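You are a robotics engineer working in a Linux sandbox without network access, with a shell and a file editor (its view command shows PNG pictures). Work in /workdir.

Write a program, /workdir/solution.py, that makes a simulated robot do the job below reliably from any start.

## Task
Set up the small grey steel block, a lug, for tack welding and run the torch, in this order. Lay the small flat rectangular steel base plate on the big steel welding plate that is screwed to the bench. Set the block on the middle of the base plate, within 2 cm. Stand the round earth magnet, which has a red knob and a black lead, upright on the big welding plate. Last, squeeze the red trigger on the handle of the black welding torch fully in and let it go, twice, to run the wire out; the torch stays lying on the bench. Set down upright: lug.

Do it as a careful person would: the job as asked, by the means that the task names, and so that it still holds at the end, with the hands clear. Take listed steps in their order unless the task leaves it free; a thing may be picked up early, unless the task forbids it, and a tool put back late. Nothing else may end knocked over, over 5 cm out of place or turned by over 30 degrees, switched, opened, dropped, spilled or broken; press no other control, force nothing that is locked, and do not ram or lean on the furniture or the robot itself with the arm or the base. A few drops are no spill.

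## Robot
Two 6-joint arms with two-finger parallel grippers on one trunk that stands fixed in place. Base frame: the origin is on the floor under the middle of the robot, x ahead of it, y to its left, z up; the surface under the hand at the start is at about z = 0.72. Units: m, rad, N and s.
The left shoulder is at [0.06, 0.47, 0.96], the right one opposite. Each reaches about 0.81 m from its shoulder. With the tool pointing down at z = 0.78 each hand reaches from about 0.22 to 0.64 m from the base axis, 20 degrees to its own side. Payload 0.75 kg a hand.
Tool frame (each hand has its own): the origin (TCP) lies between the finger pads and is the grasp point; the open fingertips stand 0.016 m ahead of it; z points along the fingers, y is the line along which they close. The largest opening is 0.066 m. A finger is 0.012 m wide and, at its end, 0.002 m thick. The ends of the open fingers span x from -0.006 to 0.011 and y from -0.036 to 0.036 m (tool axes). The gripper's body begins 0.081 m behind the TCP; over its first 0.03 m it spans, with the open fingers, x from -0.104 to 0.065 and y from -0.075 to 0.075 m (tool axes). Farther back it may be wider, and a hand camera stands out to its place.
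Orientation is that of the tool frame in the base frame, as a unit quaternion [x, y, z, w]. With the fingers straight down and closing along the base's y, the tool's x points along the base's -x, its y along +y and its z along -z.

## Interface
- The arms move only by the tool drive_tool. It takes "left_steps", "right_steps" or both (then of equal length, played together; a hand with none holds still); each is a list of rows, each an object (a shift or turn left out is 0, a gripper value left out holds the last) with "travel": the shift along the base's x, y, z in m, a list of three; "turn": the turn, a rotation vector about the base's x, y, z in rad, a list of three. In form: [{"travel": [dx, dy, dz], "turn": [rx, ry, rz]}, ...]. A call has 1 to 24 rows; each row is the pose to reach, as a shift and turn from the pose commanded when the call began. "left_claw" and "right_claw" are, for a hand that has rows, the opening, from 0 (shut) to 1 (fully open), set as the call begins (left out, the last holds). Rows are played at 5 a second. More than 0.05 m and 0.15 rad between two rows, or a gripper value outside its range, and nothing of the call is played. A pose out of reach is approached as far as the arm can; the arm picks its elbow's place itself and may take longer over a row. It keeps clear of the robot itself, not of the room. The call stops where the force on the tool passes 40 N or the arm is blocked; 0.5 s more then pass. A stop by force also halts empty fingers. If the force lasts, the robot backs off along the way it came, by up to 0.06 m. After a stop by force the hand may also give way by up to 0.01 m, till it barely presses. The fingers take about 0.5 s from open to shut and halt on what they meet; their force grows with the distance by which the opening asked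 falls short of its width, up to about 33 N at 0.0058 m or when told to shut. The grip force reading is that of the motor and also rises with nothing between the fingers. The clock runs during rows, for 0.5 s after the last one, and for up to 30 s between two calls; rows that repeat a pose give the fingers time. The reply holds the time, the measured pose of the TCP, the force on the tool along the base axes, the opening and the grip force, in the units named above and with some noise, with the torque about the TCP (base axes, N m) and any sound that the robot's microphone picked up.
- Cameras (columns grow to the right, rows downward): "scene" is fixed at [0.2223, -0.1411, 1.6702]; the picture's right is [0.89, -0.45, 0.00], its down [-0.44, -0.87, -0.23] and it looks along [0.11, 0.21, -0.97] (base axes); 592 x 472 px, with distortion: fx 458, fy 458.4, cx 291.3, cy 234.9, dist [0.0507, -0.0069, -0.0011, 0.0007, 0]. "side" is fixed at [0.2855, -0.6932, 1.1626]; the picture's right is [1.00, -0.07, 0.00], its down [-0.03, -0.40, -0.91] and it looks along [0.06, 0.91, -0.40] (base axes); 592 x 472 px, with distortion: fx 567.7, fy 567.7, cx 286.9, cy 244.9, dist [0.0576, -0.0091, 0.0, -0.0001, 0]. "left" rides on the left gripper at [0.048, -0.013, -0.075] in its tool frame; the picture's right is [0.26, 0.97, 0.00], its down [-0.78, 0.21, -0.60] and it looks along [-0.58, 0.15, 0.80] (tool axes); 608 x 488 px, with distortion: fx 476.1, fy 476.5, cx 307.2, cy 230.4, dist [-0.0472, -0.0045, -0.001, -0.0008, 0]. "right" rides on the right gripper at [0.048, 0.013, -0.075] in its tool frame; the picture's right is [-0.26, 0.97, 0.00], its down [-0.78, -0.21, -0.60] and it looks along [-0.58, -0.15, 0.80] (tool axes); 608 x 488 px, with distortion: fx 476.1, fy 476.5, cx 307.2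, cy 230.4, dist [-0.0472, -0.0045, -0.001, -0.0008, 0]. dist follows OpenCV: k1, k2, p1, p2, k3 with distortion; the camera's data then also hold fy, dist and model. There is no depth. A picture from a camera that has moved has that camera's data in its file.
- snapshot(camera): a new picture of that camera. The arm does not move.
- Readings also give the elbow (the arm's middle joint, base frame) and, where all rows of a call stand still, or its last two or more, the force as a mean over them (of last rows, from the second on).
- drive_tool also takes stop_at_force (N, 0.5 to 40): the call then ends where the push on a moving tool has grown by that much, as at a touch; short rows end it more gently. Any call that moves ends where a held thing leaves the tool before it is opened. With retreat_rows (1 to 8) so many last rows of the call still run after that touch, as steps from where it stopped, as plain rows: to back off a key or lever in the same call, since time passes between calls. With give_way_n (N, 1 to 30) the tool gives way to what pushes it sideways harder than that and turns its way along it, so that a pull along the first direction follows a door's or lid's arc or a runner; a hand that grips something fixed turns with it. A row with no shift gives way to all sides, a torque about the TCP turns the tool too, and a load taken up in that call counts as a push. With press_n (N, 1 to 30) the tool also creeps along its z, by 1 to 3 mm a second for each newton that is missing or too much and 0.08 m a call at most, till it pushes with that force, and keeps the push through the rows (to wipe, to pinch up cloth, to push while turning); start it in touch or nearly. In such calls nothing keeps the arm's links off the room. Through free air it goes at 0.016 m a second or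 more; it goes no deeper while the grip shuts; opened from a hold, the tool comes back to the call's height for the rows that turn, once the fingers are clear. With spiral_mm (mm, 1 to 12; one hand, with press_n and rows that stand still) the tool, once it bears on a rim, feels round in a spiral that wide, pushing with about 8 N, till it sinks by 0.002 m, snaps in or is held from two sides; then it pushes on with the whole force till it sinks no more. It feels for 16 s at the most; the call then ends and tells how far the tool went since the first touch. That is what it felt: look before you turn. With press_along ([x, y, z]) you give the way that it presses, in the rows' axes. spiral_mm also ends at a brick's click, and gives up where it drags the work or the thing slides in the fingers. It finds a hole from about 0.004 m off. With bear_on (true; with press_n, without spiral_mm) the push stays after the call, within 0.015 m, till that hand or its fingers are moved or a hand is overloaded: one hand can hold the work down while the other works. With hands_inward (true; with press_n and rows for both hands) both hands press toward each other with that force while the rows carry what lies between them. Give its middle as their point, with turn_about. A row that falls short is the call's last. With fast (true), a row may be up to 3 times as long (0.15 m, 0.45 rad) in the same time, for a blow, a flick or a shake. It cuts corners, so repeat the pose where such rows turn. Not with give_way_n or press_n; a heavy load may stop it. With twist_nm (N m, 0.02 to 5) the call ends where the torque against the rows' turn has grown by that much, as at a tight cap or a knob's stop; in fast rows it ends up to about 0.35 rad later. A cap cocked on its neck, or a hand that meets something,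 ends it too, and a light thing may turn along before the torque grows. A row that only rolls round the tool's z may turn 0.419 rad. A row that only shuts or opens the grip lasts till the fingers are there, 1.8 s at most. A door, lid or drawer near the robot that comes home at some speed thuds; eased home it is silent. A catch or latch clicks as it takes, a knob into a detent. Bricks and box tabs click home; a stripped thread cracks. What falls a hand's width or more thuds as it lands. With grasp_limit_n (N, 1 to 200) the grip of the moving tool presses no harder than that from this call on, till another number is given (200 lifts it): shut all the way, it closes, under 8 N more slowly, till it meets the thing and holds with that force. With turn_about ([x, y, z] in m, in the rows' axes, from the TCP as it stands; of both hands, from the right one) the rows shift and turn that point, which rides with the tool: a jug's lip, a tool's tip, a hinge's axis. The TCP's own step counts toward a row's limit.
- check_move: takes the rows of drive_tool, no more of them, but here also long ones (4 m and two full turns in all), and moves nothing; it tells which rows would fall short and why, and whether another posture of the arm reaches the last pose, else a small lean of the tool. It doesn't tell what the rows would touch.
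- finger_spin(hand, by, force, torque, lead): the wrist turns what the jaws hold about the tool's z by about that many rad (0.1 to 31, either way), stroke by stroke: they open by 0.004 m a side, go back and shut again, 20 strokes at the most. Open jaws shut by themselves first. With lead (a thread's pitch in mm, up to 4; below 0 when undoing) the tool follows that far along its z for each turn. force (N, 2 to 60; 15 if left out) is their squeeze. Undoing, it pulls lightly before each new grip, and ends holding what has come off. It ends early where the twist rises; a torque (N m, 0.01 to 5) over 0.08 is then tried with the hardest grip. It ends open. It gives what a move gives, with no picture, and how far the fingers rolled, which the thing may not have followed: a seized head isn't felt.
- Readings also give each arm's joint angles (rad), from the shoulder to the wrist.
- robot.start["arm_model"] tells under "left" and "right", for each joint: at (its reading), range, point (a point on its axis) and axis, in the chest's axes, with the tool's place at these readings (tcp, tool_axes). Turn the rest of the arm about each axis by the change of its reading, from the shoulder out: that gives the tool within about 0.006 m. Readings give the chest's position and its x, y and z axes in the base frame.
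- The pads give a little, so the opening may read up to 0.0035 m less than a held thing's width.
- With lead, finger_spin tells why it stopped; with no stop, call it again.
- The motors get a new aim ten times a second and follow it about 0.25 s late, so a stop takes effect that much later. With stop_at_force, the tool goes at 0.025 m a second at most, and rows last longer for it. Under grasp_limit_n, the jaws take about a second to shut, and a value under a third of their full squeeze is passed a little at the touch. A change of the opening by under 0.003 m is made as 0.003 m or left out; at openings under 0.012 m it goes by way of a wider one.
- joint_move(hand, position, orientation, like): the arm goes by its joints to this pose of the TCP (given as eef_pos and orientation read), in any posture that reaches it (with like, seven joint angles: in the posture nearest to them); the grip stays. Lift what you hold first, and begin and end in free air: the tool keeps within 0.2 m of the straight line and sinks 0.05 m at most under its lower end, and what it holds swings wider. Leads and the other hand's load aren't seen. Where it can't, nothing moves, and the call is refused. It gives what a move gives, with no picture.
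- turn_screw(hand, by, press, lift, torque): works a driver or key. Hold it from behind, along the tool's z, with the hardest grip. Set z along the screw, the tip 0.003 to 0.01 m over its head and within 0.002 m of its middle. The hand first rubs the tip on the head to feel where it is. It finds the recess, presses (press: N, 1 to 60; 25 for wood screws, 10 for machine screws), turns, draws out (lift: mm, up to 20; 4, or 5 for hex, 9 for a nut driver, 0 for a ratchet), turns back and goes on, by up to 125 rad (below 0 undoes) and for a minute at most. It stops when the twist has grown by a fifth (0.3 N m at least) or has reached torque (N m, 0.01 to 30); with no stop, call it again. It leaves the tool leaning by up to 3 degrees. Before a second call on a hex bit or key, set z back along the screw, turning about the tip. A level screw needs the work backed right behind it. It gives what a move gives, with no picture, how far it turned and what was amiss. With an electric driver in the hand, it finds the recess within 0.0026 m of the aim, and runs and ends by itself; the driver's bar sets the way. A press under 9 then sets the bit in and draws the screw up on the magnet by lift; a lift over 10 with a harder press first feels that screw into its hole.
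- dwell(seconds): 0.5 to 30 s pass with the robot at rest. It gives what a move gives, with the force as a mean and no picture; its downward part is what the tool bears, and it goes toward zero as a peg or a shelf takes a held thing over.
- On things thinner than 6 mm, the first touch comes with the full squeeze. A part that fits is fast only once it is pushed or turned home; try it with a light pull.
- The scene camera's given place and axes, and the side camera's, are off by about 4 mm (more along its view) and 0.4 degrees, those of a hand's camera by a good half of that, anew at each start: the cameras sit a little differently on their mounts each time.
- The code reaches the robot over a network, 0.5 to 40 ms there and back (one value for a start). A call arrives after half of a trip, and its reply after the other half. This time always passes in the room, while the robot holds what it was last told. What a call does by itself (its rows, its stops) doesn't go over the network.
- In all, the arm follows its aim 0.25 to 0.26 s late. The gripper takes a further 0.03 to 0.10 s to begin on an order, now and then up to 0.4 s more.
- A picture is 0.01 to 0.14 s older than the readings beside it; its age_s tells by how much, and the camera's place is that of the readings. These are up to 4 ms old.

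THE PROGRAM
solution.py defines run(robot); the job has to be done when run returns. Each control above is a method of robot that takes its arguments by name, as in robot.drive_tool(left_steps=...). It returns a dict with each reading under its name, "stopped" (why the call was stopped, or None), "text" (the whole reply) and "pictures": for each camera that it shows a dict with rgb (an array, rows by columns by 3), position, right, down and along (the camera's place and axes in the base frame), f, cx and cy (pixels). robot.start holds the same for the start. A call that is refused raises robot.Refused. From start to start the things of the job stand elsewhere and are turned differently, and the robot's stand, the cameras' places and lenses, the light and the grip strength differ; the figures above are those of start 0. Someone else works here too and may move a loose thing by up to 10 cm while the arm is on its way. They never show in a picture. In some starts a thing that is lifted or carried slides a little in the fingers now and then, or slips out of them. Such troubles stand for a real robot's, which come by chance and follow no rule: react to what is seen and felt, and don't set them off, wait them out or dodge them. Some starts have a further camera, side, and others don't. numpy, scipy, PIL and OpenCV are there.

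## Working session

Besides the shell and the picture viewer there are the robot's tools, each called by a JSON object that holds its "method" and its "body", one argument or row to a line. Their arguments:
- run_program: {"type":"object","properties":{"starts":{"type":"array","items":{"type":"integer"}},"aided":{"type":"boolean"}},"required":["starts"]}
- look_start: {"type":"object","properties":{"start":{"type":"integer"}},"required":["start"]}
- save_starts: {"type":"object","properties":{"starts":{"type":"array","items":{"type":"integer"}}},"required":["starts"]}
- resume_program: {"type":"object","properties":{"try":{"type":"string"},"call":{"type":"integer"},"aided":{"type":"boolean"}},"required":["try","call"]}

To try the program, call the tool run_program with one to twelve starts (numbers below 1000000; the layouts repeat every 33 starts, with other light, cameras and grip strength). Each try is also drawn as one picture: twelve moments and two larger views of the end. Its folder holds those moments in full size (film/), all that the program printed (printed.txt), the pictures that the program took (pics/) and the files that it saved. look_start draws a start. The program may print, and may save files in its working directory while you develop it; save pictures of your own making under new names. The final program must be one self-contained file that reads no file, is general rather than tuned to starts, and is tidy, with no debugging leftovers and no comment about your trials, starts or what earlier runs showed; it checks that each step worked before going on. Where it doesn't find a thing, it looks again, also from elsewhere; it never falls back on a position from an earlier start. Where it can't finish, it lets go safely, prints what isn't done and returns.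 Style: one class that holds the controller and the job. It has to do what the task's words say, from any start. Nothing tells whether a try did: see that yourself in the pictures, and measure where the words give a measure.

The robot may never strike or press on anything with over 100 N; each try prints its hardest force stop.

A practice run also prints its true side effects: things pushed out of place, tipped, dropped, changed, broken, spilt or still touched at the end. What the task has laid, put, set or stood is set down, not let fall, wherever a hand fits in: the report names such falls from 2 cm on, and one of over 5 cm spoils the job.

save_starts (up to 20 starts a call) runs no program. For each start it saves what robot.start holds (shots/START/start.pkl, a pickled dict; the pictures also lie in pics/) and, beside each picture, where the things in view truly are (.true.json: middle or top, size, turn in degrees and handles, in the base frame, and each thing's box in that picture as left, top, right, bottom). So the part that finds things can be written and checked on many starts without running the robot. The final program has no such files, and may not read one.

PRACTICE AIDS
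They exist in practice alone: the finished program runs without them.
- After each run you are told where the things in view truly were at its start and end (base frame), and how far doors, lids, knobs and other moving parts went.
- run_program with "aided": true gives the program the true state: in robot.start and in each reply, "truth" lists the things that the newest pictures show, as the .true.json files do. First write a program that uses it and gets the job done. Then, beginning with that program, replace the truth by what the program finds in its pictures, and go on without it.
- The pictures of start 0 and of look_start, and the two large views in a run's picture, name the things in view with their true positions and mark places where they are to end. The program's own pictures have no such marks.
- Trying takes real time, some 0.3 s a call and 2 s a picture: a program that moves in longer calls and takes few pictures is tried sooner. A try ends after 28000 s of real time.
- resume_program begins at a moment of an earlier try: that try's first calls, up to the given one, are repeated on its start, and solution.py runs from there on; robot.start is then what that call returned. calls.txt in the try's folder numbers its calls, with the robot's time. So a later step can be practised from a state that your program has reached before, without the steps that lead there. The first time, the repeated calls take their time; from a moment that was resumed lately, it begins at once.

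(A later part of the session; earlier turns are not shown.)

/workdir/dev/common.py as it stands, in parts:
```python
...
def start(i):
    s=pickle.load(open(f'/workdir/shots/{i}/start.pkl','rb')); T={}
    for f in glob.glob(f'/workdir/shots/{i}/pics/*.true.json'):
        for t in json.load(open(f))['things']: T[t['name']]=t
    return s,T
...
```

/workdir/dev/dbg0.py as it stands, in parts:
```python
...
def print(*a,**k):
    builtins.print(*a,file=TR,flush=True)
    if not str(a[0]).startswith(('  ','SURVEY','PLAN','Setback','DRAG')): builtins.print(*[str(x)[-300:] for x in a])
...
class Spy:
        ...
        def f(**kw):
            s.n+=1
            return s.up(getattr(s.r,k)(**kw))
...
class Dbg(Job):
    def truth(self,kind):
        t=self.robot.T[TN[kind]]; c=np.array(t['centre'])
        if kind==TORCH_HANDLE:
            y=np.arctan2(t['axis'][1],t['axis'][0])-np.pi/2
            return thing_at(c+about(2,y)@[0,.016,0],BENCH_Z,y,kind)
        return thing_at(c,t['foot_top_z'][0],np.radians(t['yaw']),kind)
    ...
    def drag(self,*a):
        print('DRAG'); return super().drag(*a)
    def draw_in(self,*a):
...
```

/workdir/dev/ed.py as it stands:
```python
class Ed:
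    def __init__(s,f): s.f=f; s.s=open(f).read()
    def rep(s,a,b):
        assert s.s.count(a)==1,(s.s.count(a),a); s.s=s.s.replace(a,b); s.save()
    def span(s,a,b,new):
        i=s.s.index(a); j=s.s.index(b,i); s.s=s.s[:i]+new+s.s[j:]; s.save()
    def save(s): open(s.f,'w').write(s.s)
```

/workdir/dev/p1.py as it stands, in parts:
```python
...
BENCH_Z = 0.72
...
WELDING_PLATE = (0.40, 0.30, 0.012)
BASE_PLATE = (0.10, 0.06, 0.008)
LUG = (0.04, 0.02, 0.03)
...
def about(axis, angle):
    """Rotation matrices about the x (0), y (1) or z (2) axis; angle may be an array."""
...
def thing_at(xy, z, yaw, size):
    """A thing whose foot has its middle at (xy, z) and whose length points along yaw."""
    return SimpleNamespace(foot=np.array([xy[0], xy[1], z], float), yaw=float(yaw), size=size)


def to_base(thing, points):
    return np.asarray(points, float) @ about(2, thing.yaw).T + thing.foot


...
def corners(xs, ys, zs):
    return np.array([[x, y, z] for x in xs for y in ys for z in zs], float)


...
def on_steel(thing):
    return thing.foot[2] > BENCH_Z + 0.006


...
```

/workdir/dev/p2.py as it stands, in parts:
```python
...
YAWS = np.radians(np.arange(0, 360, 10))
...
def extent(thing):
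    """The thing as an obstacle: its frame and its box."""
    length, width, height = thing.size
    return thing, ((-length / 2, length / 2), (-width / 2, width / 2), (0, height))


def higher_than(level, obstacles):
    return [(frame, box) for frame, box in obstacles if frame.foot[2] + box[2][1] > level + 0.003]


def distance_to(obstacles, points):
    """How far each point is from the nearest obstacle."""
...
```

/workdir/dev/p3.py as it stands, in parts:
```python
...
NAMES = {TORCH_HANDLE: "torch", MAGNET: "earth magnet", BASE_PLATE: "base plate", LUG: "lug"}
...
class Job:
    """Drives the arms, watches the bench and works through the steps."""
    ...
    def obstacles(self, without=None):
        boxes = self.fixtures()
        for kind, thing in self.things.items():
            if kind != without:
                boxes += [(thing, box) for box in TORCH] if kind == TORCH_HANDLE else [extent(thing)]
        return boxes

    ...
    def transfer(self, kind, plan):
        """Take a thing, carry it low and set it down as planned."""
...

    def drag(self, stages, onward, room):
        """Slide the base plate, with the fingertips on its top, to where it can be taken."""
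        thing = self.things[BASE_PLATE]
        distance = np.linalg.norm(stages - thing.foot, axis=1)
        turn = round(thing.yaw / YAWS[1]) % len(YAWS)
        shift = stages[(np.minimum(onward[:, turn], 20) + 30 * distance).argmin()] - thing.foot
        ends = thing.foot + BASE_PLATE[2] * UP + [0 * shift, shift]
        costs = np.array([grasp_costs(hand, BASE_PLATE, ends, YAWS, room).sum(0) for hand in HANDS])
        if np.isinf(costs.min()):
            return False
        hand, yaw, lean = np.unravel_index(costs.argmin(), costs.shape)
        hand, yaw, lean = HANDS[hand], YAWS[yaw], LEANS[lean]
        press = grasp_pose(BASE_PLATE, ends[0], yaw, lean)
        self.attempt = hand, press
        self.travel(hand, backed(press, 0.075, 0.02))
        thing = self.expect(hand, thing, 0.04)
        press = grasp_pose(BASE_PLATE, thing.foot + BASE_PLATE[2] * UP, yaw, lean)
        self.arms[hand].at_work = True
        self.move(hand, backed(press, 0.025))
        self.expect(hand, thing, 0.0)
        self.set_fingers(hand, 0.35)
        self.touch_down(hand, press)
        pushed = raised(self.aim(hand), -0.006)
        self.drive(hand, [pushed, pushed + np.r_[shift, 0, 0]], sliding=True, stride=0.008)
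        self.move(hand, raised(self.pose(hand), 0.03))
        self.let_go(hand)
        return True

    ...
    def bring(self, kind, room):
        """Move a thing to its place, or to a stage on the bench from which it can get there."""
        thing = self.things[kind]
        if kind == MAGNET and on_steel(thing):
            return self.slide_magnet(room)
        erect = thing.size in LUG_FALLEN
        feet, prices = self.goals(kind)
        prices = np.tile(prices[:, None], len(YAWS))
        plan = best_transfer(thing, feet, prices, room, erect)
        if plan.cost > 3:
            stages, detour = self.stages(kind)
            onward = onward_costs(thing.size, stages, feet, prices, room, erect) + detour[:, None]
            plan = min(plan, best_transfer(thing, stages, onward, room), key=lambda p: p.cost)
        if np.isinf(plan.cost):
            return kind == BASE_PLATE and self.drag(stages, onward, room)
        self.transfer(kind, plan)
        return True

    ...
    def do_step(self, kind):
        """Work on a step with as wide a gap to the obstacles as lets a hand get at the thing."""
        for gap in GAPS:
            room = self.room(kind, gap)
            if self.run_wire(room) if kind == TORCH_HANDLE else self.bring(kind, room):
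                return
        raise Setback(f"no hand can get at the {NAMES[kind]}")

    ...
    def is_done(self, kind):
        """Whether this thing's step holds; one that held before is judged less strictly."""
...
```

```bash
cd /workdir/dev; mkdir -p old6; cp p1.py p1b.py p2.py p3.py old6/; python - <<'EOF'
from ed import Ed
e=Ed('p3.py')
e.span('    def drag(self','        ends = thing.foot','''    def drag(self, feet, prices, limit, room):
        """Slide the base plate, with the fingertips on its top, to the best of these feet.

        This is for when taking hold of it where it lies would cost much more, namely `limit`.
        """
        thing = self.things[BASE_PLATE]
        prices = (np.minimum(prices[:, round(thing.yaw / YAWS[1]) % len(YAWS)], 20)
                  + 30 * np.linalg.norm(feet - thing.foot, axis=1))
        shift = feet[prices.argmin()] - thing.foot
''')
e.rep('''        if np.isinf(costs.min()):
            return False
        hand, yaw, lean''','''        if np.isinf(costs.min()) or prices.min() + 5 > limit:
            return False
        hand, yaw, lean''')
e.rep('''        if np.isinf(plan.cost):
            return kind == BASE_PLATE and self.drag(stages, onward, room)
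        self.transfer(kind, plan)
''','''            if not on_steel(thing):
                feet, prices = stages, onward
            if kind == BASE_PLATE and self.drag(feet, prices, plan.cost, room):
                return True
        if np.isinf(plan.cost):
            return False
        self.transfer(kind, plan)
''')
e=Ed('dbg0.py')
e.rep("print('DRAG'); return super().drag(*a)","r=super().drag(*a); print('DRAG',r); return r")
EOF
cat t40.py | head -30; cat > t45.py <<'EOF'
"""offline: plans after a displacement of base plate or lug by up to 10 cm"""
from t40 import *
class Stop(Exception): pass
def one(seed):
    rng=np.random.default_rng(seed); i=seed%33; kind=(BASE_PLATE,LUG)[seed//33%2]
    s,T=start(i); J=Job(SimpleNamespace(start=s)); y=np.radians(T['welding plate']['yaw']); J.plate=thing_at(np.array(T['welding plate']['top'])+about(2,y)@[.01,.01,0],BENCH_Z,y,WELDING_PLATE)
    for k in NAMES: J.things[k]=truth(T,k)
    th=J.things[kind]
    for _ in range(200):
        a=rng.uniform(0,6.28); f=th.foot+rng.uniform(.04,.1)*np.array([np.cos(a),np.sin(a),0])
        t=thing_at(f,BENCH_Z,th.yaw,kind); pts=to_base(t,corners(np.linspace(-.5,.5,5)*kind[0],np.linspace(-.5,.5,5)*kind[1],(.004,)))
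        if distance_to(J.obstacles(kind)+[extent(J.plate)],pts).min()>.003 and pts[:,0].min()>.17: break
    J.things[kind]=t
    out=f'{seed:3d} {NAMES[kind]} {(f[:2]*1000).round()} {np.degrees(th.yaw):.0f}'; worst=0
    def tr(k,plan):
        nonlocal out,worst
        if k==kind:
            out+=f' | {plan.hand[0]} {plan.cost:.1f} L{np.degrees(plan.lean):.0f} gap{GAP[0]*1000:.0f}'+('' if on_steel(plan.goal) else '*'); worst=max(worst,plan.cost)
        J.things[k]=plan.goal
    GAP=[0]; room0=J.room
    def room(k,gap): GAP[0]=gap; return room0(k,gap)
    J.room=room
    def trav(*a): raise Stop
    J.travel=trav; d0=J.drag
    def dr(feet,prices,limit,room):
        nonlocal out,worst
        try: return d0(feet,prices,limit,room)
        except Stop: pass
        th=J.things[BASE_PLATE]; turn=round(th.yaw/YAWS[1])%36
        g=feet[(np.minimum(prices[:,turn],20)+30*np.linalg.norm(feet-th.foot,axis=1)).argmin()].copy()
        out+=f' | drag({limit:.0f}) {J.attempt[0][0]} L{np.degrees(J.attempt[1][4]):.0f} {((g-th.foot)[:2]*1000).round()} gap{GAP[0]*1000:.0f}'; th.foot=g; worst=9
        return True
    J.transfer=tr; J.drag=dr
    for k in (BASE_PLATE,LUG):
        for _ in range(4):
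            if J.is_done(k): break
            try: J.do_step(k)
            except Setback as e: out+=f' | {e}'; worst=99; break
        else: out+=' LOOP'; worst=99
    return out if worst>3.5 else None
if __name__=='__main__':
    with Pool(2) as p:
        for r in p.imap(one,range(int(sys.argv[1]),int(sys.argv[2]))):
            if r: print(r,flush=True)
EOF
cat p1.py p1b.py p2.py p3.py dbg0.py > ../solution.py; time python t45.py 0 198
```

```text
"""offline: survey + plans on saved starts, with a fake robot"""
import sys,time
from multiprocessing import Pool
from common import start,STARTS
exec(''.join(open(f).read() for f in ('p1.py','p1b.py','p2.py','p3.py')))
cv2.setNumThreads(1)
TN={TORCH_HANDLE:'torch trigger',MAGNET:'earth magnet',BASE_PLATE:'steel base plate',LUG:'steel lug'}
def truth(T,kind):
    t=T[TN[kind]]; c=np.array(t['centre'])
    if kind==TORCH_HANDLE:
        y=np.arctan2(t['axis'][1],t['axis'][0])-np.pi/2
        return thing_at(c+about(2,y)@[0,.016,0],BENCH_Z,y,kind)
    return thing_at(c,t['foot_top_z'][0],np.radians(t['yaw']),kind)
def el(h,t,plan):
    p=grasp_pose(t.size,t.foot,t.yaw+plan.turn,plan.lean); return joint_angles(h,p[:3],tool_axes(p))[2]
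def one(i):
    s,T=start(i); J=Job(SimpleNamespace(start=s)); v=make_view(s['pictures']['scene']); t0=time.time()
    hide(v,corners(*PLATFORM),2)
    for h in HANDS:
        p=np.array(s[h+'_eef_pos']); e=np.array(s[h+'_elbow']); ax=Rotation.from_quat(s[h+'_orientation']).as_matrix(); w=p-ax[:,2]*.2
        cube=corners((-1,1),(-1,1),(-1,1))
        for a,b,r in ((SHOULDER[h],e,.035),(e,w,.03),(w,p-ax[:,2]*.12,.035)): hide(v,np.vstack([a+cube*r,b+cube*r]),1)
        hide(v,p+corners((-.12,.07),(-.03,.03),(-.14,-.07))@ax.T,1); hide(v,p+corners((-.025,.025),(-.075,.075),(-.11,-.03))@ax.T,1); hide(v,p+corners((-.01,.01),(-.04,.04),(-.03,.016))@ax.T,1)
    J.plate=None; out=f'{i:3d} '
    if J.plate is None:
        y=np.radians(T['welding plate']['yaw']); J.plate=thing_at(np.array(T['welding plate']['top'])+about(2,y)@[.01,.01,0],BENCH_Z,y,WELDING_PLATE)
    for k in NAMES:
        continue
        out+=f'{np.linalg.norm(J.things[k].foot-t.foot)*1000:3.0f}' if k in J.things else '  -'
    out+=f' {time.time()-t0:.0f}s'
  0 base plate [255.  -3.] 98 | drag(12) l L0 [25. 13.] gap4 | l 0.1 L0 gap4
  4 base plate [385. -68.] 73 | r 4.7 L10 gap4* | l 0.3 L0 gap4
  5 base plate [338. -28.] 89 | drag(inf) r L10 [-28.   8.] gap4 | l 0.6 L-10 gap4
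  6 base plate [243.  20.] 116 | r 5.6 L-20 gap4* | l -0.2 L0 gap4
 15 base plate [231.  83.] 80 | drag(inf) l L-10 [ 49. -13.] gap4 | l -0.2 L0 gap4
 16 base plate [226.  26.] -86 | drag(inf) l L-20 [54. 14.] gap4 | l 0.9 L-10 gap4
 23 base plate [ 246. -156.] 12 | r 3.6 L-10 gap4* | l 0.4 L10 gap4
 30 base plate [225. 135.] 96 | drag(inf) l L-20 [55. -5.] gap4 | l 0.3 L0 gap4
 44 lug [397. 172.] -167 | drag(inf) r L-10 [53. 56.] gap4 | l 0.1 L-10 gap4
 52 lug [213.  33.] -100 | drag(inf) r L-10 [72. 35.] gap4 | l 2.3 L20 gap4
 55 lug [315.  86.] 88 | drag(inf) l L-10 [ 38. -73.] gap4 | l 0.0 L0 gap4
 59 lug [211. 199.] 138 | l 7.3 L50 gap-1
 62 lug [260. 135.] -171 | drag(inf) l L0 [ 29. -20.] gap4 | l 0.4 L-10 gap4
 63 lug [339.  62.] -8 | drag(inf) l L-20 [61. 90.] gap4 | l 0.1 L10 gap4
 68 base plate [238. -58.] 63 | l 6.5 L-30 gap4
 75 base plate [230. -55.] 13 | r 4.7 L-20 gap4* | l 0.2 L0 gap4
 77 base plate [ 243. -147.] -101 | drag(inf) r L-10 [37. 97.] gap4 | l 1.2 L-10 gap4
 81 base plate [214. 187.] 80 | drag(inf) l L20 [66.  3.] gap4 | l -0.1 L0 gap4
 83 base plate [225. -77.] 61 | drag(inf) r L-20 [55. 57.] gap4 | l 0.5 L-10 gap4
 88 base plate [211. -22.] -77 | drag(inf) l L20 [69. 32.] gap4 | l 0.1 L0 gap4
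 92 base plate [ 225. -125.] 103 | drag(inf) r L-20 [55. 75.] gap4 | l 1.4 L10 gap4
 95 base plate [260. 122.] 97 | l 3.9 L-20 gap4
 96 base plate [208. -13.] 96 | drag(inf) l L20 [72. 23.] gap4 | l 0.5 L0 gap4
110 lug [421. 103.] -167 | drag(inf) r L-10 [53. 56.] gap4 | l 0.1 L-10 gap4
121 lug [303.  99.] 88 | drag(inf) l L-10 [ 38. -43.] gap4 | l 0.0 L0 gap4
127 lug [589.  19.] -25 | l 9.2 L50 gap4* | r 0.6 L-20 gap4
128 lug [212. 134.] -171 | drag(inf) l L0 [29. 10.] gap4 | l 1.4 L30 gap4
129 lug [392. 135.] -8 | drag(inf) l L-20 [61.  0.] gap4 | l 0.1 L10 gap4
137 base plate [343.  11.] 89 | drag(inf) l L10 [-33.  29.] gap4 | l -0.1 L0 gap4
138 base plate [224.  -4.] 116 | drag(inf) l L-20 [56. 14.] gap4 | l 0.1 L0 gap4
140 base plate [ 241. -179.] 137 | r 3.6 L-10 gap4* | l 0.1 L0 gap4
143 base plate [ 216. -173.] -101 | drag(inf) r L20 [ 64. 123.] gap4 | l 1.2 L-10 gap4
148 base plate [238.  -2.] -86 | drag(inf) l L-10 [42. 12.] gap4 | l 1.0 L10 gap4
160 base plate [237. -23.] -112 | drag(17) r L-10 [43.  3.] gap4 | r 1.5 L10 gap4
161 base plate [255. 116.] 97 | drag(18) l L0 [ 25. -16.] gap4 | l -0.1 L0 gap4
176 lug [398. 106.] -167 | drag(inf) r L-10 [53. 56.] gap4 | l 0.1 L-10 gap4
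187 lug [268. 227.] 88 | drag(inf) l L-10 [ 38. -13.] gap4 | l 0.7 L0 gap4
190 lug [209.  60.] -49 | l 5.3 L50 gap4
192 lug [196. 198.] 19 | l 3.7 L40 gap4
194 lug [310. 122.] -171 | drag(inf) l L0 [ 59. -20.] gap4 | l 0.0 L0 gap4
195 lug [392.  68.] -8 | drag(inf) l L-20 [61.  0.] gap4 | l 0.2 L10 gap4
real	1m34.646s
user	3m1.529s
sys	0m4.137s
```

```bash
cd /workdir/dev; python - <<'EOF'
from ed import Ed
e=Ed('p3.py')
e.rep('''        prices = (np.minimum(prices[:, round(thing.yaw / YAWS[1]) % len(YAWS)], 20)
                  + 30 * np.linalg.norm(feet - thing.foot, axis=1))
''','''        gaps = distance_to(higher_than(thing.foot[2], room.obstacles),
                           np.linspace(thing.foot, feet, 5)[1:])
        prices = (np.minimum(prices[:, round(thing.yaw / YAWS[1]) % len(YAWS)], 20)
                  + 30 * np.linalg.norm(feet - thing.foot, axis=1)
                  + 200 * np.maximum(0.045 - gaps, 0).sum(0))
''')
s=open('t45.py').read()
s=s.replace("g=feet[(np.minimum(prices[:,turn],20)+30*np.linalg.norm(feet-th.foot,axis=1)).argmin()].copy()","g=feet[(np.minimum(prices[:,turn],20)+30*np.linalg.norm(feet-th.foot,axis=1)+200*np.maximum(.045-distance_to(higher_than(th.foot[2],ROOM[0].obstacles),np.linspace(th.foot,feet,5)[1:]),0).sum(0)).argmin()].copy()")
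s=s.replace("        nonlocal out,worst\n        try","        nonlocal out,worst\n        ROOM=[room]\n        try")
open('t45.py','w').write(s)
EOF
cat p1.py p1b.py p2.py p3.py dbg0.py > ../solution.py; time python t45.py 0 198 | grep -i "drag\|LOOP\|no hand"
```

```text
  0 base plate [255.  -3.] 98 | drag(12) l L0 [25. 13.] gap4 | l 0.1 L0 gap4
  5 base plate [338. -28.] 89 | drag(inf) r L10 [-28.   8.] gap4 | l 0.6 L-10 gap4
 15 base plate [231.  83.] 80 | drag(inf) l L-10 [ 49. -13.] gap4 | l -0.2 L0 gap4
 16 base plate [226.  26.] -86 | drag(inf) l L-20 [54. 14.] gap4 | l 0.9 L-10 gap4
 30 base plate [225. 135.] 96 | drag(inf) l L-20 [55. -5.] gap4 | l 0.3 L0 gap4
 44 lug [397. 172.] -167 | drag(inf) r L-10 [53. 56.] gap4 | l 0.1 L-10 gap4
 52 lug [213.  33.] -100 | drag(inf) r L-10 [72. 35.] gap4 | l 2.3 L20 gap4
 55 lug [315.  86.] 88 | drag(inf) l L-10 [ 38. -73.] gap4 | l 0.0 L0 gap4
 62 lug [260. 135.] -171 | drag(inf) l L0 [ 29. -20.] gap4 | l 0.4 L-10 gap4
 63 lug [339.  62.] -8 | drag(inf) l L-20 [61. 90.] gap4 | l 0.1 L10 gap4
 77 base plate [ 243. -147.] -101 | drag(inf) r L-10 [37. 97.] gap4 | l 1.2 L-10 gap4
 81 base plate [214. 187.] 80 | drag(inf) l L20 [66.  3.] gap4 | l -0.1 L0 gap4
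 83 base plate [225. -77.] 61 | drag(inf) r L-20 [55. 57.] gap4 | l 0.5 L-10 gap4
 88 base plate [211. -22.] -77 | drag(inf) l L20 [69. 32.] gap4 | l 0.1 L0 gap4
 92 base plate [ 225. -125.] 103 | drag(inf) r L-20 [55. 75.] gap4 | l 1.4 L10 gap4
 96 base plate [208. -13.] 96 | drag(inf) l L20 [72. 23.] gap4 | l 0.5 L0 gap4
110 lug [421. 103.] -167 | drag(inf) r L-10 [53. 56.] gap4 | l 0.1 L-10 gap4
121 lug [303.  99.] 88 | drag(inf) l L-10 [ 38. -43.] gap4 | l 0.0 L0 gap4
128 lug [212. 134.] -171 | drag(inf) l L0 [29. 10.] gap4 | l 1.4 L30 gap4
129 lug [392. 135.] -8 | drag(inf) l L-20 [61.  0.] gap4 | l 0.1 L10 gap4
137 base plate [343.  11.] 89 | drag(inf) l L10 [-33.  29.] gap4 | l -0.1 L0 gap4
138 base plate [224.  -4.] 116 | drag(inf) l L-20 [56. 14.] gap4 | l 0.1 L0 gap4
143 base plate [ 216. -173.] -101 | drag(inf) r L20 [ 64. 123.] gap4 | l 1.2 L-10 gap4
148 base plate [238.  -2.] -86 | drag(inf) l L-10 [42. 12.] gap4 | l 1.0 L10 gap4
160 base plate [237. -23.] -112 | drag(17) r L-10 [43.  3.] gap4 | r 1.5 L10 gap4
161 base plate [255. 116.] 97 | drag(18) l L0 [ 25. -16.] gap4 | l -0.1 L0 gap4
176 lug [398. 106.] -167 | drag(inf) r L-10 [53. 56.] gap4 | l 0.1 L-10 gap4
187 lug [268. 227.] 88 | drag(inf) l L-10 [ 38. -13.] gap4 | l 0.7 L0 gap4
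194 lug [310. 122.] -171 | drag(inf) l L0 [ 59. -20.] gap4 | l 0.0 L0 gap4
195 lug [392.  68.] -8 | drag(inf) l L-20 [61.  0.] gap4 | l 0.2 L10 gap4
real	1m37.180s
user	3m7.084s
sys	0m4.098s
```

{"method": "resume_program", "body": {
  "try": "029_start36",
  "call": 42
}}

```text
start 36: the program ran to its end; ended at 478 s after 134 calls; force stops 0; side effects: none; picture: runs/031_start36/film.png
truly, at the start (base frame, m): steel base plate middle [0.248, -0.032, 0.724], turned -63.0 degrees; welding plate top [0.55, 0.29, 0.732], turned -90.0 degrees; steel lug middle [0.389, 0.283, 0.735], turned 132.0 degrees; steel base plate top top [0.248, -0.032, 0.728], turned -63.0 degrees; earth magnet middle [0.567, 0.048, 0.743], turned -34.0 degrees; torch trigger middle [0.444, -0.157, 0.735], slid to -0.0 (shut 0.0, open 0.005); welding torch middle [0.435, -0.136, 0.735], turned -90.0 degrees; drive wheel middle [0.65, -0.115, 0.85], turned to 0.0 degrees (shut 0.0, open 360.0); bench grinder start button middle [0.572, -0.199, 0.765], slid to -0.0 (shut 0.0, open 0.005); pliers middle [0.552, 0.527, 0.728], turned 5.0 degrees
truly, at the end (base frame, m): steel base plate middle [0.493, 0.366, 0.736], turned -69.0 degrees; welding plate top [0.55, 0.29, 0.732], turned -90.0 degrees; steel lug middle [0.496, 0.372, 0.755], turned 131.0 degrees; steel base plate top top [0.493, 0.366, 0.74], turned -69.0 degrees; earth magnet middle [0.503, 0.16, 0.755], turned -52.0 degrees; torch trigger middle [0.434, -0.156, 0.735], slid to -0.0 (shut 0.0, open 0.005)
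truly, parts that move: torch trigger slides from 0 (shut) to 5 (open) mm: -0 at the start, -0 to 5.1 on the way, -0 at the end; drive wheel turns from 0 (shut) to 360 (open) degrees: 0 at the start, 0 to 0 on the way, 0 at the end; bench grinder start button slides from 0 (shut) to 5 (open) mm: -0 at the start, -0 to -0 on the way, -0 at the end; bench grinder stop button slides from 0 (shut) to 5 (open) mm: -0 at the start, -0 to -0 on the way, -0 at the end; welder power switch turns from 0 (shut) to 90 (open) degrees: 90 at the start, 90 to 90 on the way, 90 at the end
The job is done.
real 264 calls 131 clock 478.4
```

{"method": "run_program", "body": {
  "starts": [41,46,60,62,63,64,65,47,45,48,66,85]
}}

```text
start 41: the program ran to its end; ended at 493 s after 175 calls; force stops 1, the hardest at 40 N; side effects: none; picture: runs/032_start41/film.png
truly, at the start (base frame, m): steel base plate middle [0.255, -0.128, 0.724], turned 137.0 degrees; welding plate top [0.55, 0.19, 0.732], turned -90.0 degrees; steel lug middle [0.294, 0.232, 0.735], turned 99.0 degrees; steel base plate top top [0.255, -0.128, 0.728], turned 137.0 degrees; earth magnet middle [0.575, -0.146, 0.743], turned -119.0 degrees; torch trigger middle [0.444, -0.256, 0.735], slid to -0.0 (shut 0.0, open 0.005); welding torch middle [0.435, -0.236, 0.735], turned -90.0 degrees; drive wheel middle [0.65, -0.215, 0.85], turned to 0.0 degrees (shut 0.0, open 360.0); bench grinder start button middle [0.572, -0.299, 0.765], slid to -0.0 (shut 0.0, open 0.005); bench grinder stop button middle [0.572, -0.343, 0.765], slid to -0.0 (shut 0.0, open 0.005); earth lead middle [0.51, -0.408, 0.743]; quench pot middle [0.785, -0.125, 0.773], turned -90.0 degrees
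truly, at the end (base frame, m): steel base plate middle [0.492, 0.264, 0.736], turned 102.0 degrees; welding plate top [0.55, 0.19, 0.732], turned -90.0 degrees; steel lug middle [0.491, 0.267, 0.755], turned 102.0 degrees; steel base plate top top [0.492, 0.264, 0.74], turned 102.0 degrees; earth magnet middle [0.462, 0.058, 0.755], turned -70.0 degrees; torch trigger middle [0.441, -0.256, 0.735], slid to -0.0 (shut 0.0, open 0.005)
truly, parts that move: torch trigger slides from 0 (shut) to 5 (open) mm: -0 at the start, -0 to 5 on the way, -0 at the end; drive wheel turns from 0 (shut) to 360 (open) degrees: 0 at the start, 0 to 0 on the way, 0 at the end; bench grinder start button slides from 0 (shut) to 5 (open) mm: -0 at the start, -0 to -0 on the way, -0 at the end; bench grinder stop button slides from 0 (shut) to 5 (open) mm: -0 at the start, -0 to -0 on the way, -0 at the end; bench scale tare button slides from 0 (shut) to 2 (open) mm: -0 at the start, -0 to -0 on the way, -0 at the end
The job is done.
real 458 calls 175 clock 492.5

start 46: the program ran to its end; ended at 457 s after 165 calls; force stops 0; side effects: none; picture: runs/032_start46/film.png
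truly, at the start (base frame, m): steel base plate middle [0.285, -0.126, 0.724], turned -15.0 degrees; welding plate top [0.55, 0.24, 0.732], turned -90.0 degrees; steel lug middle [0.345, 0.262, 0.735], turned -109.0 degrees; steel base plate top top [0.285, -0.126, 0.728], turned -15.0 degrees; earth magnet middle [0.553, 0.005, 0.743], turned 6.0 degrees; torch trigger middle [0.444, -0.207, 0.735], slid to -0.0 (shut 0.0, open 0.005); welding torch middle [0.435, -0.186, 0.735], turned -90.0 degrees; bench grinder start button middle [0.572, -0.249, 0.765], slid to -0.0 (shut 0.0, open 0.005); drive wheel middle [0.65, -0.165, 0.85], turned to 0.0 degrees (shut 0.0, open 360.0); bench grinder stop button middle [0.572, -0.293, 0.765], slid to -0.0 (shut 0.0, open 0.005); earth lead middle [0.577, -0.324, 0.727]; welder power switch middle [0.529, -0.556, 0.841], turned to 90.0 degrees (shut 0.0, open 90.0)
truly, at the end (base frame, m): steel base plate middle [0.49, 0.313, 0.736], turned -50.0 degrees; welding plate top [0.55, 0.24, 0.732], turned -90.0 degrees; steel lug middle [0.495, 0.315, 0.755], turned -110.0 degrees; steel base plate top top [0.49, 0.313, 0.74], turned -50.0 degrees; earth magnet middle [0.471, 0.106, 0.755], turned 0.0 degrees; torch trigger middle [0.442, -0.206, 0.735], slid to -0.0 (shut 0.0, open 0.005)
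truly, parts that move: torch trigger slides from 0 (shut) to 5 (open) mm: -0 at the start, -0 to 5.1 on the way, -0 at the end; bench grinder start button slides from 0 (shut) to 5 (open) mm: -0 at the start, -0 to -0 on the way, -0 at the end; drive wheel turns from 0 (shut) to 360 (open) degrees: 0 at the start, 0 to 0 on the way, 0 at the end; bench grinder stop button slides from 0 (shut) to 5 (open) mm: -0 at the start, -0 to -0 on the way, -0 at the end; welder power switch turns from 0 (shut) to 90 (open) degrees: 90 at the start, 90 to 90 on the way, 90 at the end; current dial turns from -60 (shut) to 60 (open) degrees: 0 at the start, 0 to 0 on the way, 0 at the end
The job is done.
real 423 calls 165 clock 457.4

start 60: the program ran to its end; ended at 739 s after 228 calls; force stops 1, the hardest at 40 N; side effects: none; picture: runs/032_start60/film.png
truly, at the start (base frame, m): steel base plate middle [0.227, 0.045, 0.724], turned 6.0 degrees; welding plate top [0.6, 0.19, 0.732], turned -90.0 degrees; steel lug middle [0.237, 0.262, 0.735], turned 19.0 degrees; steel base plate top top [0.227, 0.045, 0.728], turned 6.0 degrees; earth magnet middle [0.598, -0.103, 0.743], turned -86.0 degrees; torch trigger middle [0.494, -0.257, 0.735], slid to -0.0 (shut 0.0, open 0.005); welding torch middle [0.485, -0.236, 0.735], turned -90.0 degrees
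truly, at the end (base frame, m): steel base plate middle [0.549, 0.291, 0.736], turned -50.0 degrees; welding plate top [0.6, 0.19, 0.732], turned -90.0 degrees; steel lug middle [0.548, 0.29, 0.755], turned 99.0 degrees; steel base plate top top [0.549, 0.291, 0.74], turned -50.0 degrees; earth magnet middle [0.509, 0.06, 0.755], turned -60.0 degrees; torch trigger middle [0.491, -0.256, 0.735], slid to -0.0 (shut 0.0, open 0.005)
truly, parts that move: torch trigger slides from 0 (shut) to 5 (open) mm: -0 at the start, -0 to 5.1 on the way, -0 at the end; bench grinder start button slides from 0 (shut) to 5 (open) mm: -0 at the start, -0 to -0 on the way, -0 at the end; drive wheel turns from 0 (shut) to 360 (open) degrees: 0 at the start, 0 to 0 on the way, 0 at the end; bench grinder stop button slides from 0 (shut) to 5 (open) mm: -0 at the start, -0 to -0 on the way, -0 at the end; welder power switch turns from 0 (shut) to 90 (open) degrees: 90 at the start, 90 to 90 on the way, 90 at the end; current dial turns from -60 (shut) to 60 (open) degrees: 0 at the start, 0 to 0 on the way, 0 at the end
The job is done.
real 614 calls 228 clock 738.5

start 62: the program ran to its end; ended at 442 s after 145 calls; force stops 1, the hardest at 40 N; side effects: none; picture: runs/032_start62/film.png
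truly, at the start (base frame, m): steel base plate middle [0.251, 0.06, 0.724], turned 97.0 degrees; welding plate top [0.6, 0.29, 0.732], turned -90.0 degrees; steel lug middle [0.249, 0.191, 0.735], turned -171.0 degrees; steel base plate top top [0.251, 0.06, 0.728], turned 97.0 degrees; earth magnet middle [0.587, 0.02, 0.743], turned 121.0 degrees; torch trigger middle [0.494, -0.157, 0.735], slid to -0.0 (shut 0.0, open 0.005); welding torch middle [0.485, -0.136, 0.735], turned -90.0 degrees; pliers middle [0.602, 0.527, 0.728], turned 5.0 degrees; bench grinder start button middle [0.622, -0.199, 0.765], slid to -0.0 (shut 0.0, open 0.005)
truly, at the end (base frame, m): steel base plate middle [0.54, 0.356, 0.736], turned 104.0 degrees; welding plate top [0.6, 0.29, 0.732], turned -90.0 degrees; steel lug middle [0.544, 0.358, 0.755], turned -107.0 degrees; steel base plate top top [0.54, 0.356, 0.74], turned 104.0 degrees; earth magnet middle [0.545, 0.152, 0.755], turned 150.0 degrees; torch trigger middle [0.493, -0.156, 0.735], slid to -0.0 (shut 0.0, open 0.005)
truly, parts that move: torch trigger slides from 0 (shut) to 5 (open) mm: -0 at the start, -0 to 5 on the way, -0 at the end; bench grinder start button slides from 0 (shut) to 5 (open) mm: -0 at the start, -0 to -0 on the way, -0 at the end; bench scale tare button slides from 0 (shut) to 2 (open) mm: -0 at the start, -0 to -0 on the way, -0 at the end; drive wheel turns from 0 (shut) to 360 (open) degrees: 0 at the start, 0 to 0 on the way, 0 at the end; bench grinder stop button slides from 0 (shut) to 5 (open) mm: -0 at the start, -0 to -0 on the way, -0 at the end; welder power switch turns from 0 (shut) to 90 (open) degrees: 90 at the start, 90 to 90 on the way, 90 at the end; current dial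 turns from -60 (shut) to 60 (open) degrees: 0 at the start, 0 to 0 on the way, 0 at the end; trigger mode switch turns from 0 (shut) to 90 (open) degrees: 0 at the start, 0 to 0 on the way, 0 at the end
The job is done.
real 400 calls 145 clock 442.3

start 63: the program ran to its end; ended at 432 s after 145 calls; force stops 1, the hardest at 40 N; side effects: none; picture: runs/032_start63/film.png
truly, at the start (base frame, m): steel base plate middle [0.219, 0.07, 0.724], turned 96.0 degrees; welding plate top [0.6, 0.19, 0.732], turned -90.0 degrees; steel lug middle [0.432, 0.099, 0.735], turned -8.0 degrees; steel base plate top top [0.219, 0.07, 0.728], turned 96.0 degrees; earth magnet middle [0.596, -0.078, 0.743], turned 170.0 degrees; torch trigger middle [0.494, -0.256, 0.735], slid to -0.0 (shut 0.0, open 0.005); welding torch middle [0.485, -0.236, 0.735], turned -90.0 degrees; pliers middle [0.602, 0.427, 0.728], turned 5.0 degrees; drive wheel middle [0.7, -0.215, 0.85], turned to 0.0 degrees (shut 0.0, open 360.0); bench grinder start button middle [0.622, -0.299, 0.765], slid to -0.0 (shut 0.0, open 0.005); bench grinder stop button middle [0.622, -0.343, 0.765], slid to -0.0 (shut 0.0, open 0.005)
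truly, at the end (base frame, m): steel base plate middle [0.544, 0.293, 0.736], turned 102.0 degrees; welding plate top [0.6, 0.19, 0.732], turned -90.0 degrees; steel lug middle [0.545, 0.291, 0.755], turned -29.0 degrees; steel base plate top top [0.544, 0.293, 0.74], turned 102.0 degrees; earth magnet middle [0.51, 0.053, 0.755], turned -165.0 degrees; torch trigger middle [0.493, -0.256, 0.735], slid to -0.0 (shut 0.0, open 0.005)
truly, parts that move: torch trigger slides from 0 (shut) to 5 (open) mm: -0 at the start, -0 to 5.1 on the way, -0 at the end; drive wheel turns from 0 (shut) to 360 (open) degrees: 0 at the start, 0 to 0 on the way, 0 at the end; bench grinder start button slides from 0 (shut) to 5 (open) mm: -0 at the start, -0 to -0 on the way, -0 at the end; bench grinder stop button slides from 0 (shut) to 5 (open) mm: -0 at the start, -0 to -0 on the way, -0 at the end; bench scale tare button slides from 0 (shut) to 2 (open) mm: -0 at the start, -0 to -0 on the way, -0 at the end; welder power switch turns from 0 (shut) to 90 (open) degrees: 90 at the start, 90 to 90 on the way, 90 at the end; current dial turns from -60 (shut) to 60 (open) degrees: 0 at the start, 0 to 0 on the way, 0 at the end; trigger mode switch turns from 0 (shut) to 90 (open) degrees: 0 at the start, 0 to 0 on the way, 0 at the end
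The job is done.
real 391 calls 145 clock 432.2

start 64: the program ran to its end; ended at 580 s after 178 calls; force stops 1, the hardest at 40 N; side effects: none; picture: runs/032_start64/film.png
truly, at the start (base frame, m): steel base plate middle [0.37, 0.069, 0.724], turned 116.0 degrees; welding plate top [0.6, 0.24, 0.732], turned -90.0 degrees; steel lug middle [0.332, 0.188, 0.735], turned 17.0 degrees; steel base plate top top [0.37, 0.069, 0.728], turned 116.0 degrees; earth magnet middle [0.58, -0.1, 0.743], turned 72.0 degrees; torch trigger middle [0.494, -0.207, 0.735], slid to -0.0 (shut 0.0, open 0.005); welding torch middle [0.485, -0.186, 0.735], turned -90.0 degrees; bench grinder start button middle [0.622, -0.249, 0.765], slid to -0.0 (shut 0.0, open 0.005); earth lead middle [0.58, -0.266, 0.732]; drive wheel middle [0.7, -0.165, 0.85], turned to 0.0 degrees (shut 0.0, open 360.0); bench grinder stop button middle [0.622, -0.293, 0.765], slid to -0.0 (shut 0.0, open 0.005)
truly, at the end (base frame, m): steel base plate middle [0.537, 0.312, 0.736], turned 119.0 degrees; welding plate top [0.6, 0.24, 0.732], turned -90.0 degrees; steel lug middle [0.535, 0.308, 0.755], turned 19.0 degrees; steel base plate top top [0.537, 0.312, 0.74], turned 119.0 degrees; earth magnet middle [0.505, 0.117, 0.755], turned 98.0 degrees; torch trigger middle [0.492, -0.206, 0.735], slid to -0.0 (shut 0.0, open 0.005)
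truly, parts that move: torch trigger slides from 0 (shut) to 5 (open) mm: -0 at the start, -0 to 5 on the way, -0 at the end; bench grinder start button slides from 0 (shut) to 5 (open) mm: -0 at the start, -0 to -0 on the way, -0 at the end; drive wheel turns from 0 (shut) to 360 (open) degrees: 0 at the start, 0 to 0 on the way, 0 at the end; bench grinder stop button slides from 0 (shut) to 5 (open) mm: -0 at the start, -0 to -0 on the way, -0 at the end; bench scale tare button slides from 0 (shut) to 2 (open) mm: -0 at the start, -0 to -0 on the way, -0 at the end
The job is done.
real 511 calls 178 clock 580.1

start 65: the program ran to its end; ended at 498 s after 148 calls; force stops 1, the hardest at 40 N; side effects: none; picture: runs/032_start65/film.png
truly, at the start (base frame, m): steel base plate middle [0.347, 0.022, 0.724], turned 41.0 degrees; welding plate top [0.6, 0.19, 0.732], turned -90.0 degrees; steel lug middle [0.427, 0.219, 0.735], turned 29.0 degrees; steel base plate top top [0.347, 0.022, 0.728], turned 41.0 degrees; earth magnet middle [0.581, -0.082, 0.743], turned -93.0 degrees; torch trigger middle [0.494, -0.257, 0.735], slid to -0.0 (shut 0.0, open 0.005); welding torch middle [0.485, -0.236, 0.735], turned -90.0 degrees; drive wheel middle [0.7, -0.215, 0.85], turned to 0.0 degrees (shut 0.0, open 360.0); bench grinder start button middle [0.622, -0.299, 0.765], slid to -0.0 (shut 0.0, open 0.005); bench grinder stop button middle [0.622, -0.343, 0.765], slid to -0.0 (shut 0.0, open 0.005); earth lead middle [0.564, -0.404, 0.739]
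truly, at the end (base frame, m): steel base plate middle [0.536, 0.283, 0.736], turned 53.0 degrees; welding plate top [0.6, 0.19, 0.732], turned -90.0 degrees; steel lug middle [0.544, 0.287, 0.755], turned 33.0 degrees; steel base plate top top [0.536, 0.283, 0.74], turned 53.0 degrees; earth magnet middle [0.497, 0.056, 0.755], turned -72.0 degrees; torch trigger middle [0.49, -0.257, 0.735], slid to -0.0 (shut 0.0, open 0.005)
truly, parts that move: torch trigger slides from 0 (shut) to 5 (open) mm: -0 at the start, -0 to 5 on the way, -0 at the end; drive wheel turns from 0 (shut) to 360 (open) degrees: 0 at the start, 0 to 0 on the way, 0 at the end; bench grinder start button slides from 0 (shut) to 5 (open) mm: -0 at the start, -0 to -0 on the way, -0 at the end; bench grinder stop button slides from 0 (shut) to 5 (open) mm: -0 at the start, -0 to -0 on the way, -0 at the end
The job is done.
real 415 calls 148 clock 497.9

start 47: the program ran to its end; ended at 1148 s after 340 calls; force stops 1, the hardest at 40 N; side effects: none; picture: runs/032_start47/film.png
truly, at the start (base frame, m): steel base plate middle [0.269, -0.064, 0.724], turned 62.0 degrees; welding plate top [0.6, 0.29, 0.732], turned -90.0 degrees; steel lug middle [0.346, 0.179, 0.735], turned -171.0 degrees; steel base plate top top [0.269, -0.064, 0.728], turned 62.0 degrees; earth magnet middle [0.6, -0.049, 0.743], turned -21.0 degrees; torch trigger middle [0.494, -0.157, 0.735], slid to -0.0 (shut 0.0, open 0.005); welding torch middle [0.485, -0.136, 0.735], turned -90.0 degrees; bench grinder start button middle [0.622, -0.199, 0.765], slid to -0.0 (shut 0.0, open 0.005); earth lead middle [0.603, -0.232, 0.738]; bench grinder stop button middle [0.622,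 -0.243, 0.765], slid to -0.0 (shut 0.0, open 0.005); drive wheel middle [0.7, -0.115, 0.85], turned to 0.0 degrees (shut 0.0, open 360.0)
truly, at the end (base frame, m): steel base plate middle [0.55, 0.363, 0.736], turned -62.0 degrees; welding plate top [0.6, 0.29, 0.732], turned -90.0 degrees; steel lug middle [0.551, 0.355, 0.755], turned -163.0 degrees; steel base plate top top [0.55, 0.363, 0.74], turned -62.0 degrees; earth magnet middle [0.558, 0.179, 0.755], turned 28.0 degrees; torch trigger middle [0.484, -0.157, 0.735], slid to -0.0 (shut 0.0, open 0.005)
truly, parts that move: torch trigger slides from 0 (shut) to 5 (open) mm: -0 at the start, -0 to 5.1 on the way, -0 at the end; bench grinder start button slides from 0 (shut) to 5 (open) mm: -0 at the start, -0 to -0 on the way, -0 at the end; bench grinder stop button slides from 0 (shut) to 5 (open) mm: -0 at the start, -0 to -0 on the way, -0 at the end; drive wheel turns from 0 (shut) to 360 (open) degrees: 0 at the start, 0 to 0 on the way, 0 at the end; welder power switch turns from 0 (shut) to 90 (open) degrees: 90 at the start, 90 to 90 on the way, 90 at the end; current dial turns from -60 (shut) to 60 (open) degrees: 0 at the start, 0 to 0 on the way, 0 at the end; trigger mode switch turns from 0 (shut) to 90 (open) degrees: 0 at the start, 0 to 0 on the way, 0 at the end
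The job is done.
real 1024 calls 340 clock 1148.2

start 45: the program ran to its end; ended at 595 s after 176 calls; force stops 1, the hardest at 40 N; side effects: none; picture: runs/032_start45/film.png
truly, at the start (base frame, m): steel base plate middle [0.417, -0.311, 0.724], turned 9.0 degrees; welding plate top [0.7, -0.361, 0.732], turned -135.0 degrees; steel lug middle [0.417, -0.1, 0.735], turned 157.0 degrees; steel base plate top top [0.417, -0.311, 0.728], turned 9.0 degrees; earth magnet middle [0.483, -0.552, 0.743], turned 61.0 degrees; torch trigger middle [0.309, -0.601, 0.735], slid to -0.0 (shut 0.0, open 0.005); welding torch middle [0.318, -0.581, 0.735], turned -135.0 degrees; earth lead middle [0.326, -0.675, 0.753]; drive wheel middle [0.484, -0.718, 0.85], turned to 0.0 degrees (shut 0.0, open 360.0); bench grinder start button middle [0.37, -0.722, 0.765], slid to -0.0 (shut 0.0, open 0.005); bench grinder stop button middle [0.339, -0.753, 0.765], slid to -0.0 (shut 0.0, open 0.005)
truly, at the end (base frame, m): steel base plate middle [0.628, -0.355, 0.736], turned -161.0 degrees; welding plate top [0.7, -0.361, 0.732], turned -135.0 degrees; steel lug middle [0.628, -0.351, 0.755], turned 170.0 degrees; steel base plate top top [0.628, -0.355, 0.74], turned -161.0 degrees; earth magnet middle [0.633, -0.47, 0.755], turned 112.0 degrees; torch trigger middle [0.306, -0.599, 0.735], slid to -0.0 (shut 0.0, open 0.005)
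truly, parts that move: torch trigger slides from 0 (shut) to 5 (open) mm: -0 at the start, -0 to 5 on the way, -0 at the end; drive wheel turns from 0 (shut) to 360 (open) degrees: 0 at the start, 0 to 0 on the way, 0 at the end; bench grinder start button slides from 0 (shut) to 5 (open) mm: -0 at the start, -0 to -0 on the way, -0 at the end; bench grinder stop button slides from 0 (shut) to 5 (open) mm: -0 at the start, -0 to -0 on the way, -0 at the end; welder power switch turns from 0 (shut) to 90 (open) degrees: 90 at the start, 90 to 90 on the way, 90 at the end; current dial turns from -60 (shut) to 60 (open) degrees: 0 at the start, 0 to 0 on the way, 0 at the end; trigger mode switch turns from 0 (shut) to 90 (open) degrees: 0 at the start, 0 to 0 on the way, 0 at the end
The job is done.
real 485 calls 176 clock 594.7

start 48: the program ran to its end; ended at 1043 s after 312 calls; force stops 5, the hardest at 40 N; side effects: none; picture: runs/032_start48/film.png
truly, at the start (base frame, m): steel base plate middle [0.262, 0.166, 0.724], turned 80.0 degrees; welding plate top [0.55, 0.29, 0.732], turned -90.0 degrees; steel lug middle [0.353, 0.365, 0.735], turned -87.0 degrees; steel base plate top top [0.262, 0.166, 0.728], turned 80.0 degrees; earth magnet middle [0.558, -0.035, 0.743], turned 30.0 degrees; torch trigger middle [0.444, -0.157, 0.735], slid to -0.0 (shut 0.0, open 0.005); welding torch middle [0.435, -0.136, 0.735], turned -90.0 degrees; bench grinder start button middle [0.572, -0.199, 0.765], slid to -0.0 (shut 0.0, open 0.005); pliers middle [0.552, 0.527, 0.728], turned 5.0 degrees; drive wheel middle [0.65, -0.115, 0.85], turned to 0.0 degrees (shut 0.0, open 360.0); earth lead middle [0.554, -0.214, 0.733]; bench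 grinder stop button middle [0.572, -0.243, 0.765], slid to -0.0 (shut 0.0, open 0.005); wire brush middle [0.535, 0.615, 0.74], turned 0.0 degrees
truly, at the end (base frame, m): steel base plate middle [0.507, 0.361, 0.736], turned 80.0 degrees; welding plate top [0.55, 0.29, 0.732], turned -90.0 degrees; steel lug middle [0.511, 0.365, 0.755], turned -90.0 degrees; steel base plate top top [0.507, 0.361, 0.74], turned 80.0 degrees; earth magnet middle [0.478, 0.167, 0.755], turned 55.0 degrees; torch trigger middle [0.439, -0.156, 0.735], slid to -0.0 (shut 0.0, open 0.005)
truly, parts that move: torch trigger slides from 0 (shut) to 5 (open) mm: -0 at the start, -0 to 5.1 on the way, -0 at the end; bench grinder start button slides from 0 (shut) to 5 (open) mm: -0 at the start, -0 to -0 on the way, -0 at the end; drive wheel turns from 0 (shut) to 360 (open) degrees: 0 at the start, 0 to 0 on the way, 0 at the end; bench grinder stop button slides from 0 (shut) to 5 (open) mm: -0 at the start, -0 to -0 on the way, -0 at the end; welder power switch turns from 0 (shut) to 90 (open) degrees: 90 at the start, 90 to 90 on the way, 90 at the end; current dial turns from -60 (shut) to 60 (open) degrees: 0 at the start, 0 to 0 on the way, 0 at the end; trigger mode switch turns from 0 (shut) to 90 (open) degrees: 0 at the start, 0 to 0 on the way, 0 at the end
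The job is done.
real 833 calls 312 clock 1043.3

start 66: the program ran to its end; ended at 368 s after 130 calls; force stops 0; side effects: none; picture: runs/032_start66/film.png
truly, at the start (base frame, m): steel base plate middle [0.292, 0.04, 0.724], turned 98.0 degrees; welding plate top [0.55, 0.24, 0.732], turned -90.0 degrees; steel lug middle [0.308, 0.267, 0.735], turned 147.0 degrees; steel base plate top top [0.292, 0.04, 0.728], turned 98.0 degrees; earth magnet middle [0.577, -0.094, 0.743], turned 29.0 degrees; torch trigger middle [0.444, -0.206, 0.735], slid to -0.0 (shut 0.0, open 0.005); welding torch middle [0.435, -0.186, 0.735], turned -90.0 degrees; drive wheel middle [0.65, -0.165, 0.85], turned to 0.0 degrees (shut 0.0, open 360.0); bench grinder start button middle [0.572, -0.249, 0.765], slid to -0.0 (shut 0.0, open 0.005); bench grinder stop button middle [0.572, -0.293, 0.765], slid to -0.0 (shut 0.0, open 0.005); earth lead middle [0.565, -0.267, 0.736]; pliers middle [0.552, 0.477, 0.728], turned 5.0 degrees; quench pot middle [0.785, -0.075, 0.773], turned -90.0 degrees; welder power switch middle [0.529, -0.556, 0.841], turned to 90.0 degrees (shut 0.0, open 90.0)
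truly, at the end (base frame, m): steel base plate middle [0.487, 0.305, 0.736], turned 102.0 degrees; welding plate top [0.55, 0.24, 0.732], turned -90.0 degrees; steel lug middle [0.486, 0.306, 0.755], turned 152.0 degrees; steel base plate top top [0.487, 0.305, 0.74], turned 102.0 degrees; earth magnet middle [0.472, 0.107, 0.755], turned 80.0 degrees; torch trigger middle [0.442, -0.206, 0.735], slid to -0.0 (shut 0.0, open 0.005)
truly, parts that move: torch trigger slides from 0 (shut) to 5 (open) mm: -0 at the start, -0 to 5.1 on the way, -0 at the end; drive wheel turns from 0 (shut) to 360 (open) degrees: 0 at the start, 0 to 0 on the way, 0 at the end; bench grinder start button slides from 0 (shut) to 5 (open) mm: -0 at the start, -0 to -0 on the way, -0 at the end; bench grinder stop button slides from 0 (shut) to 5 (open) mm: -0 at the start, -0 to -0 on the way, -0 at the end; welder power switch turns from 0 (shut) to 90 (open) degrees: 90 at the start, 90 to 90 on the way, 90 at the end; current dial turns from -60 (shut) to 60 (open) degrees: 0 at the start, 0 to 0 on the way, 0 at the end; trigger mode switch turns from 0 (shut) to 90 (open) degrees: 0 at the start, 0 to 0 on the way, 0 at the end
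The job is done.
real 360 calls 130 clock 368.4

start 85: the program ran to its end; ended at 631 s after 192 calls; force stops 0; side effects: none; picture: runs/032_start85/film.png
truly, at the start (base frame, m): steel base plate middle [0.238, -0.025, 0.724], turned 30.0 degrees; welding plate top [0.55, 0.19, 0.732], turned -90.0 degrees; steel lug middle [0.269, 0.082, 0.735], turned -100.0 degrees; steel base plate top top [0.238, -0.025, 0.728], turned 30.0 degrees; earth magnet middle [0.536, -0.07, 0.743], turned -149.0 degrees; torch trigger middle [0.444, -0.257, 0.735], slid to -0.0 (shut 0.0, open 0.005); welding torch middle [0.435, -0.236, 0.735], turned -90.0 degrees; earth lead middle [0.527, -0.3, 0.751]; drive wheel middle [0.65, -0.215, 0.85], turned to 0.0 degrees (shut 0.0, open 360.0); bench grinder start button middle [0.572, -0.299, 0.765], slid to -0.0 (shut 0.0, open 0.005); bench grinder stop button middle [0.572, -0.343, 0.765], slid to -0.0 (shut 0.0, open 0.005)
truly, at the end (base frame, m): steel base plate middle [0.489, 0.193, 0.736], turned 39.0 degrees; welding plate top [0.55, 0.19, 0.732], turned -90.0 degrees; steel lug middle [0.489, 0.19, 0.755], turned -19.0 degrees; steel base plate top top [0.489, 0.193, 0.74], turned 39.0 degrees; earth magnet middle [0.455, 0.051, 0.755], turned -119.0 degrees; torch trigger middle [0.443, -0.256, 0.735], slid to -0.0 (shut 0.0, open 0.005)
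truly, parts that move: torch trigger slides from 0 (shut) to 5 (open) mm: -0 at the start, -0 to 5.1 on the way, -0 at the end; drive wheel turns from 0 (shut) to 360 (open) degrees: 0 at the start, 0 to 0 on the way, 0 at the end; bench grinder start button slides from 0 (shut) to 5 (open) mm: -0 at the start, -0 to -0 on the way, -0 at the end; bench grinder stop button slides from 0 (shut) to 5 (open) mm: -0 at the start, -0 to -0 on the way, -0 at the end; bench scale tare button slides from 0 (shut) to 2 (open) mm: -0 at the start, -0 to -0 on the way, -0 at the end; welder power switch turns from 0 (shut) to 90 (open) degrees: 90 at the start, 90 to 90 on the way, 90 at the end; current dial turns from -60 (shut) to 60 (open) degrees: 0 at the start, 0 to 0 on the way, 0 at the end
The job is done.
real 554 calls 192 clock 631.4
```

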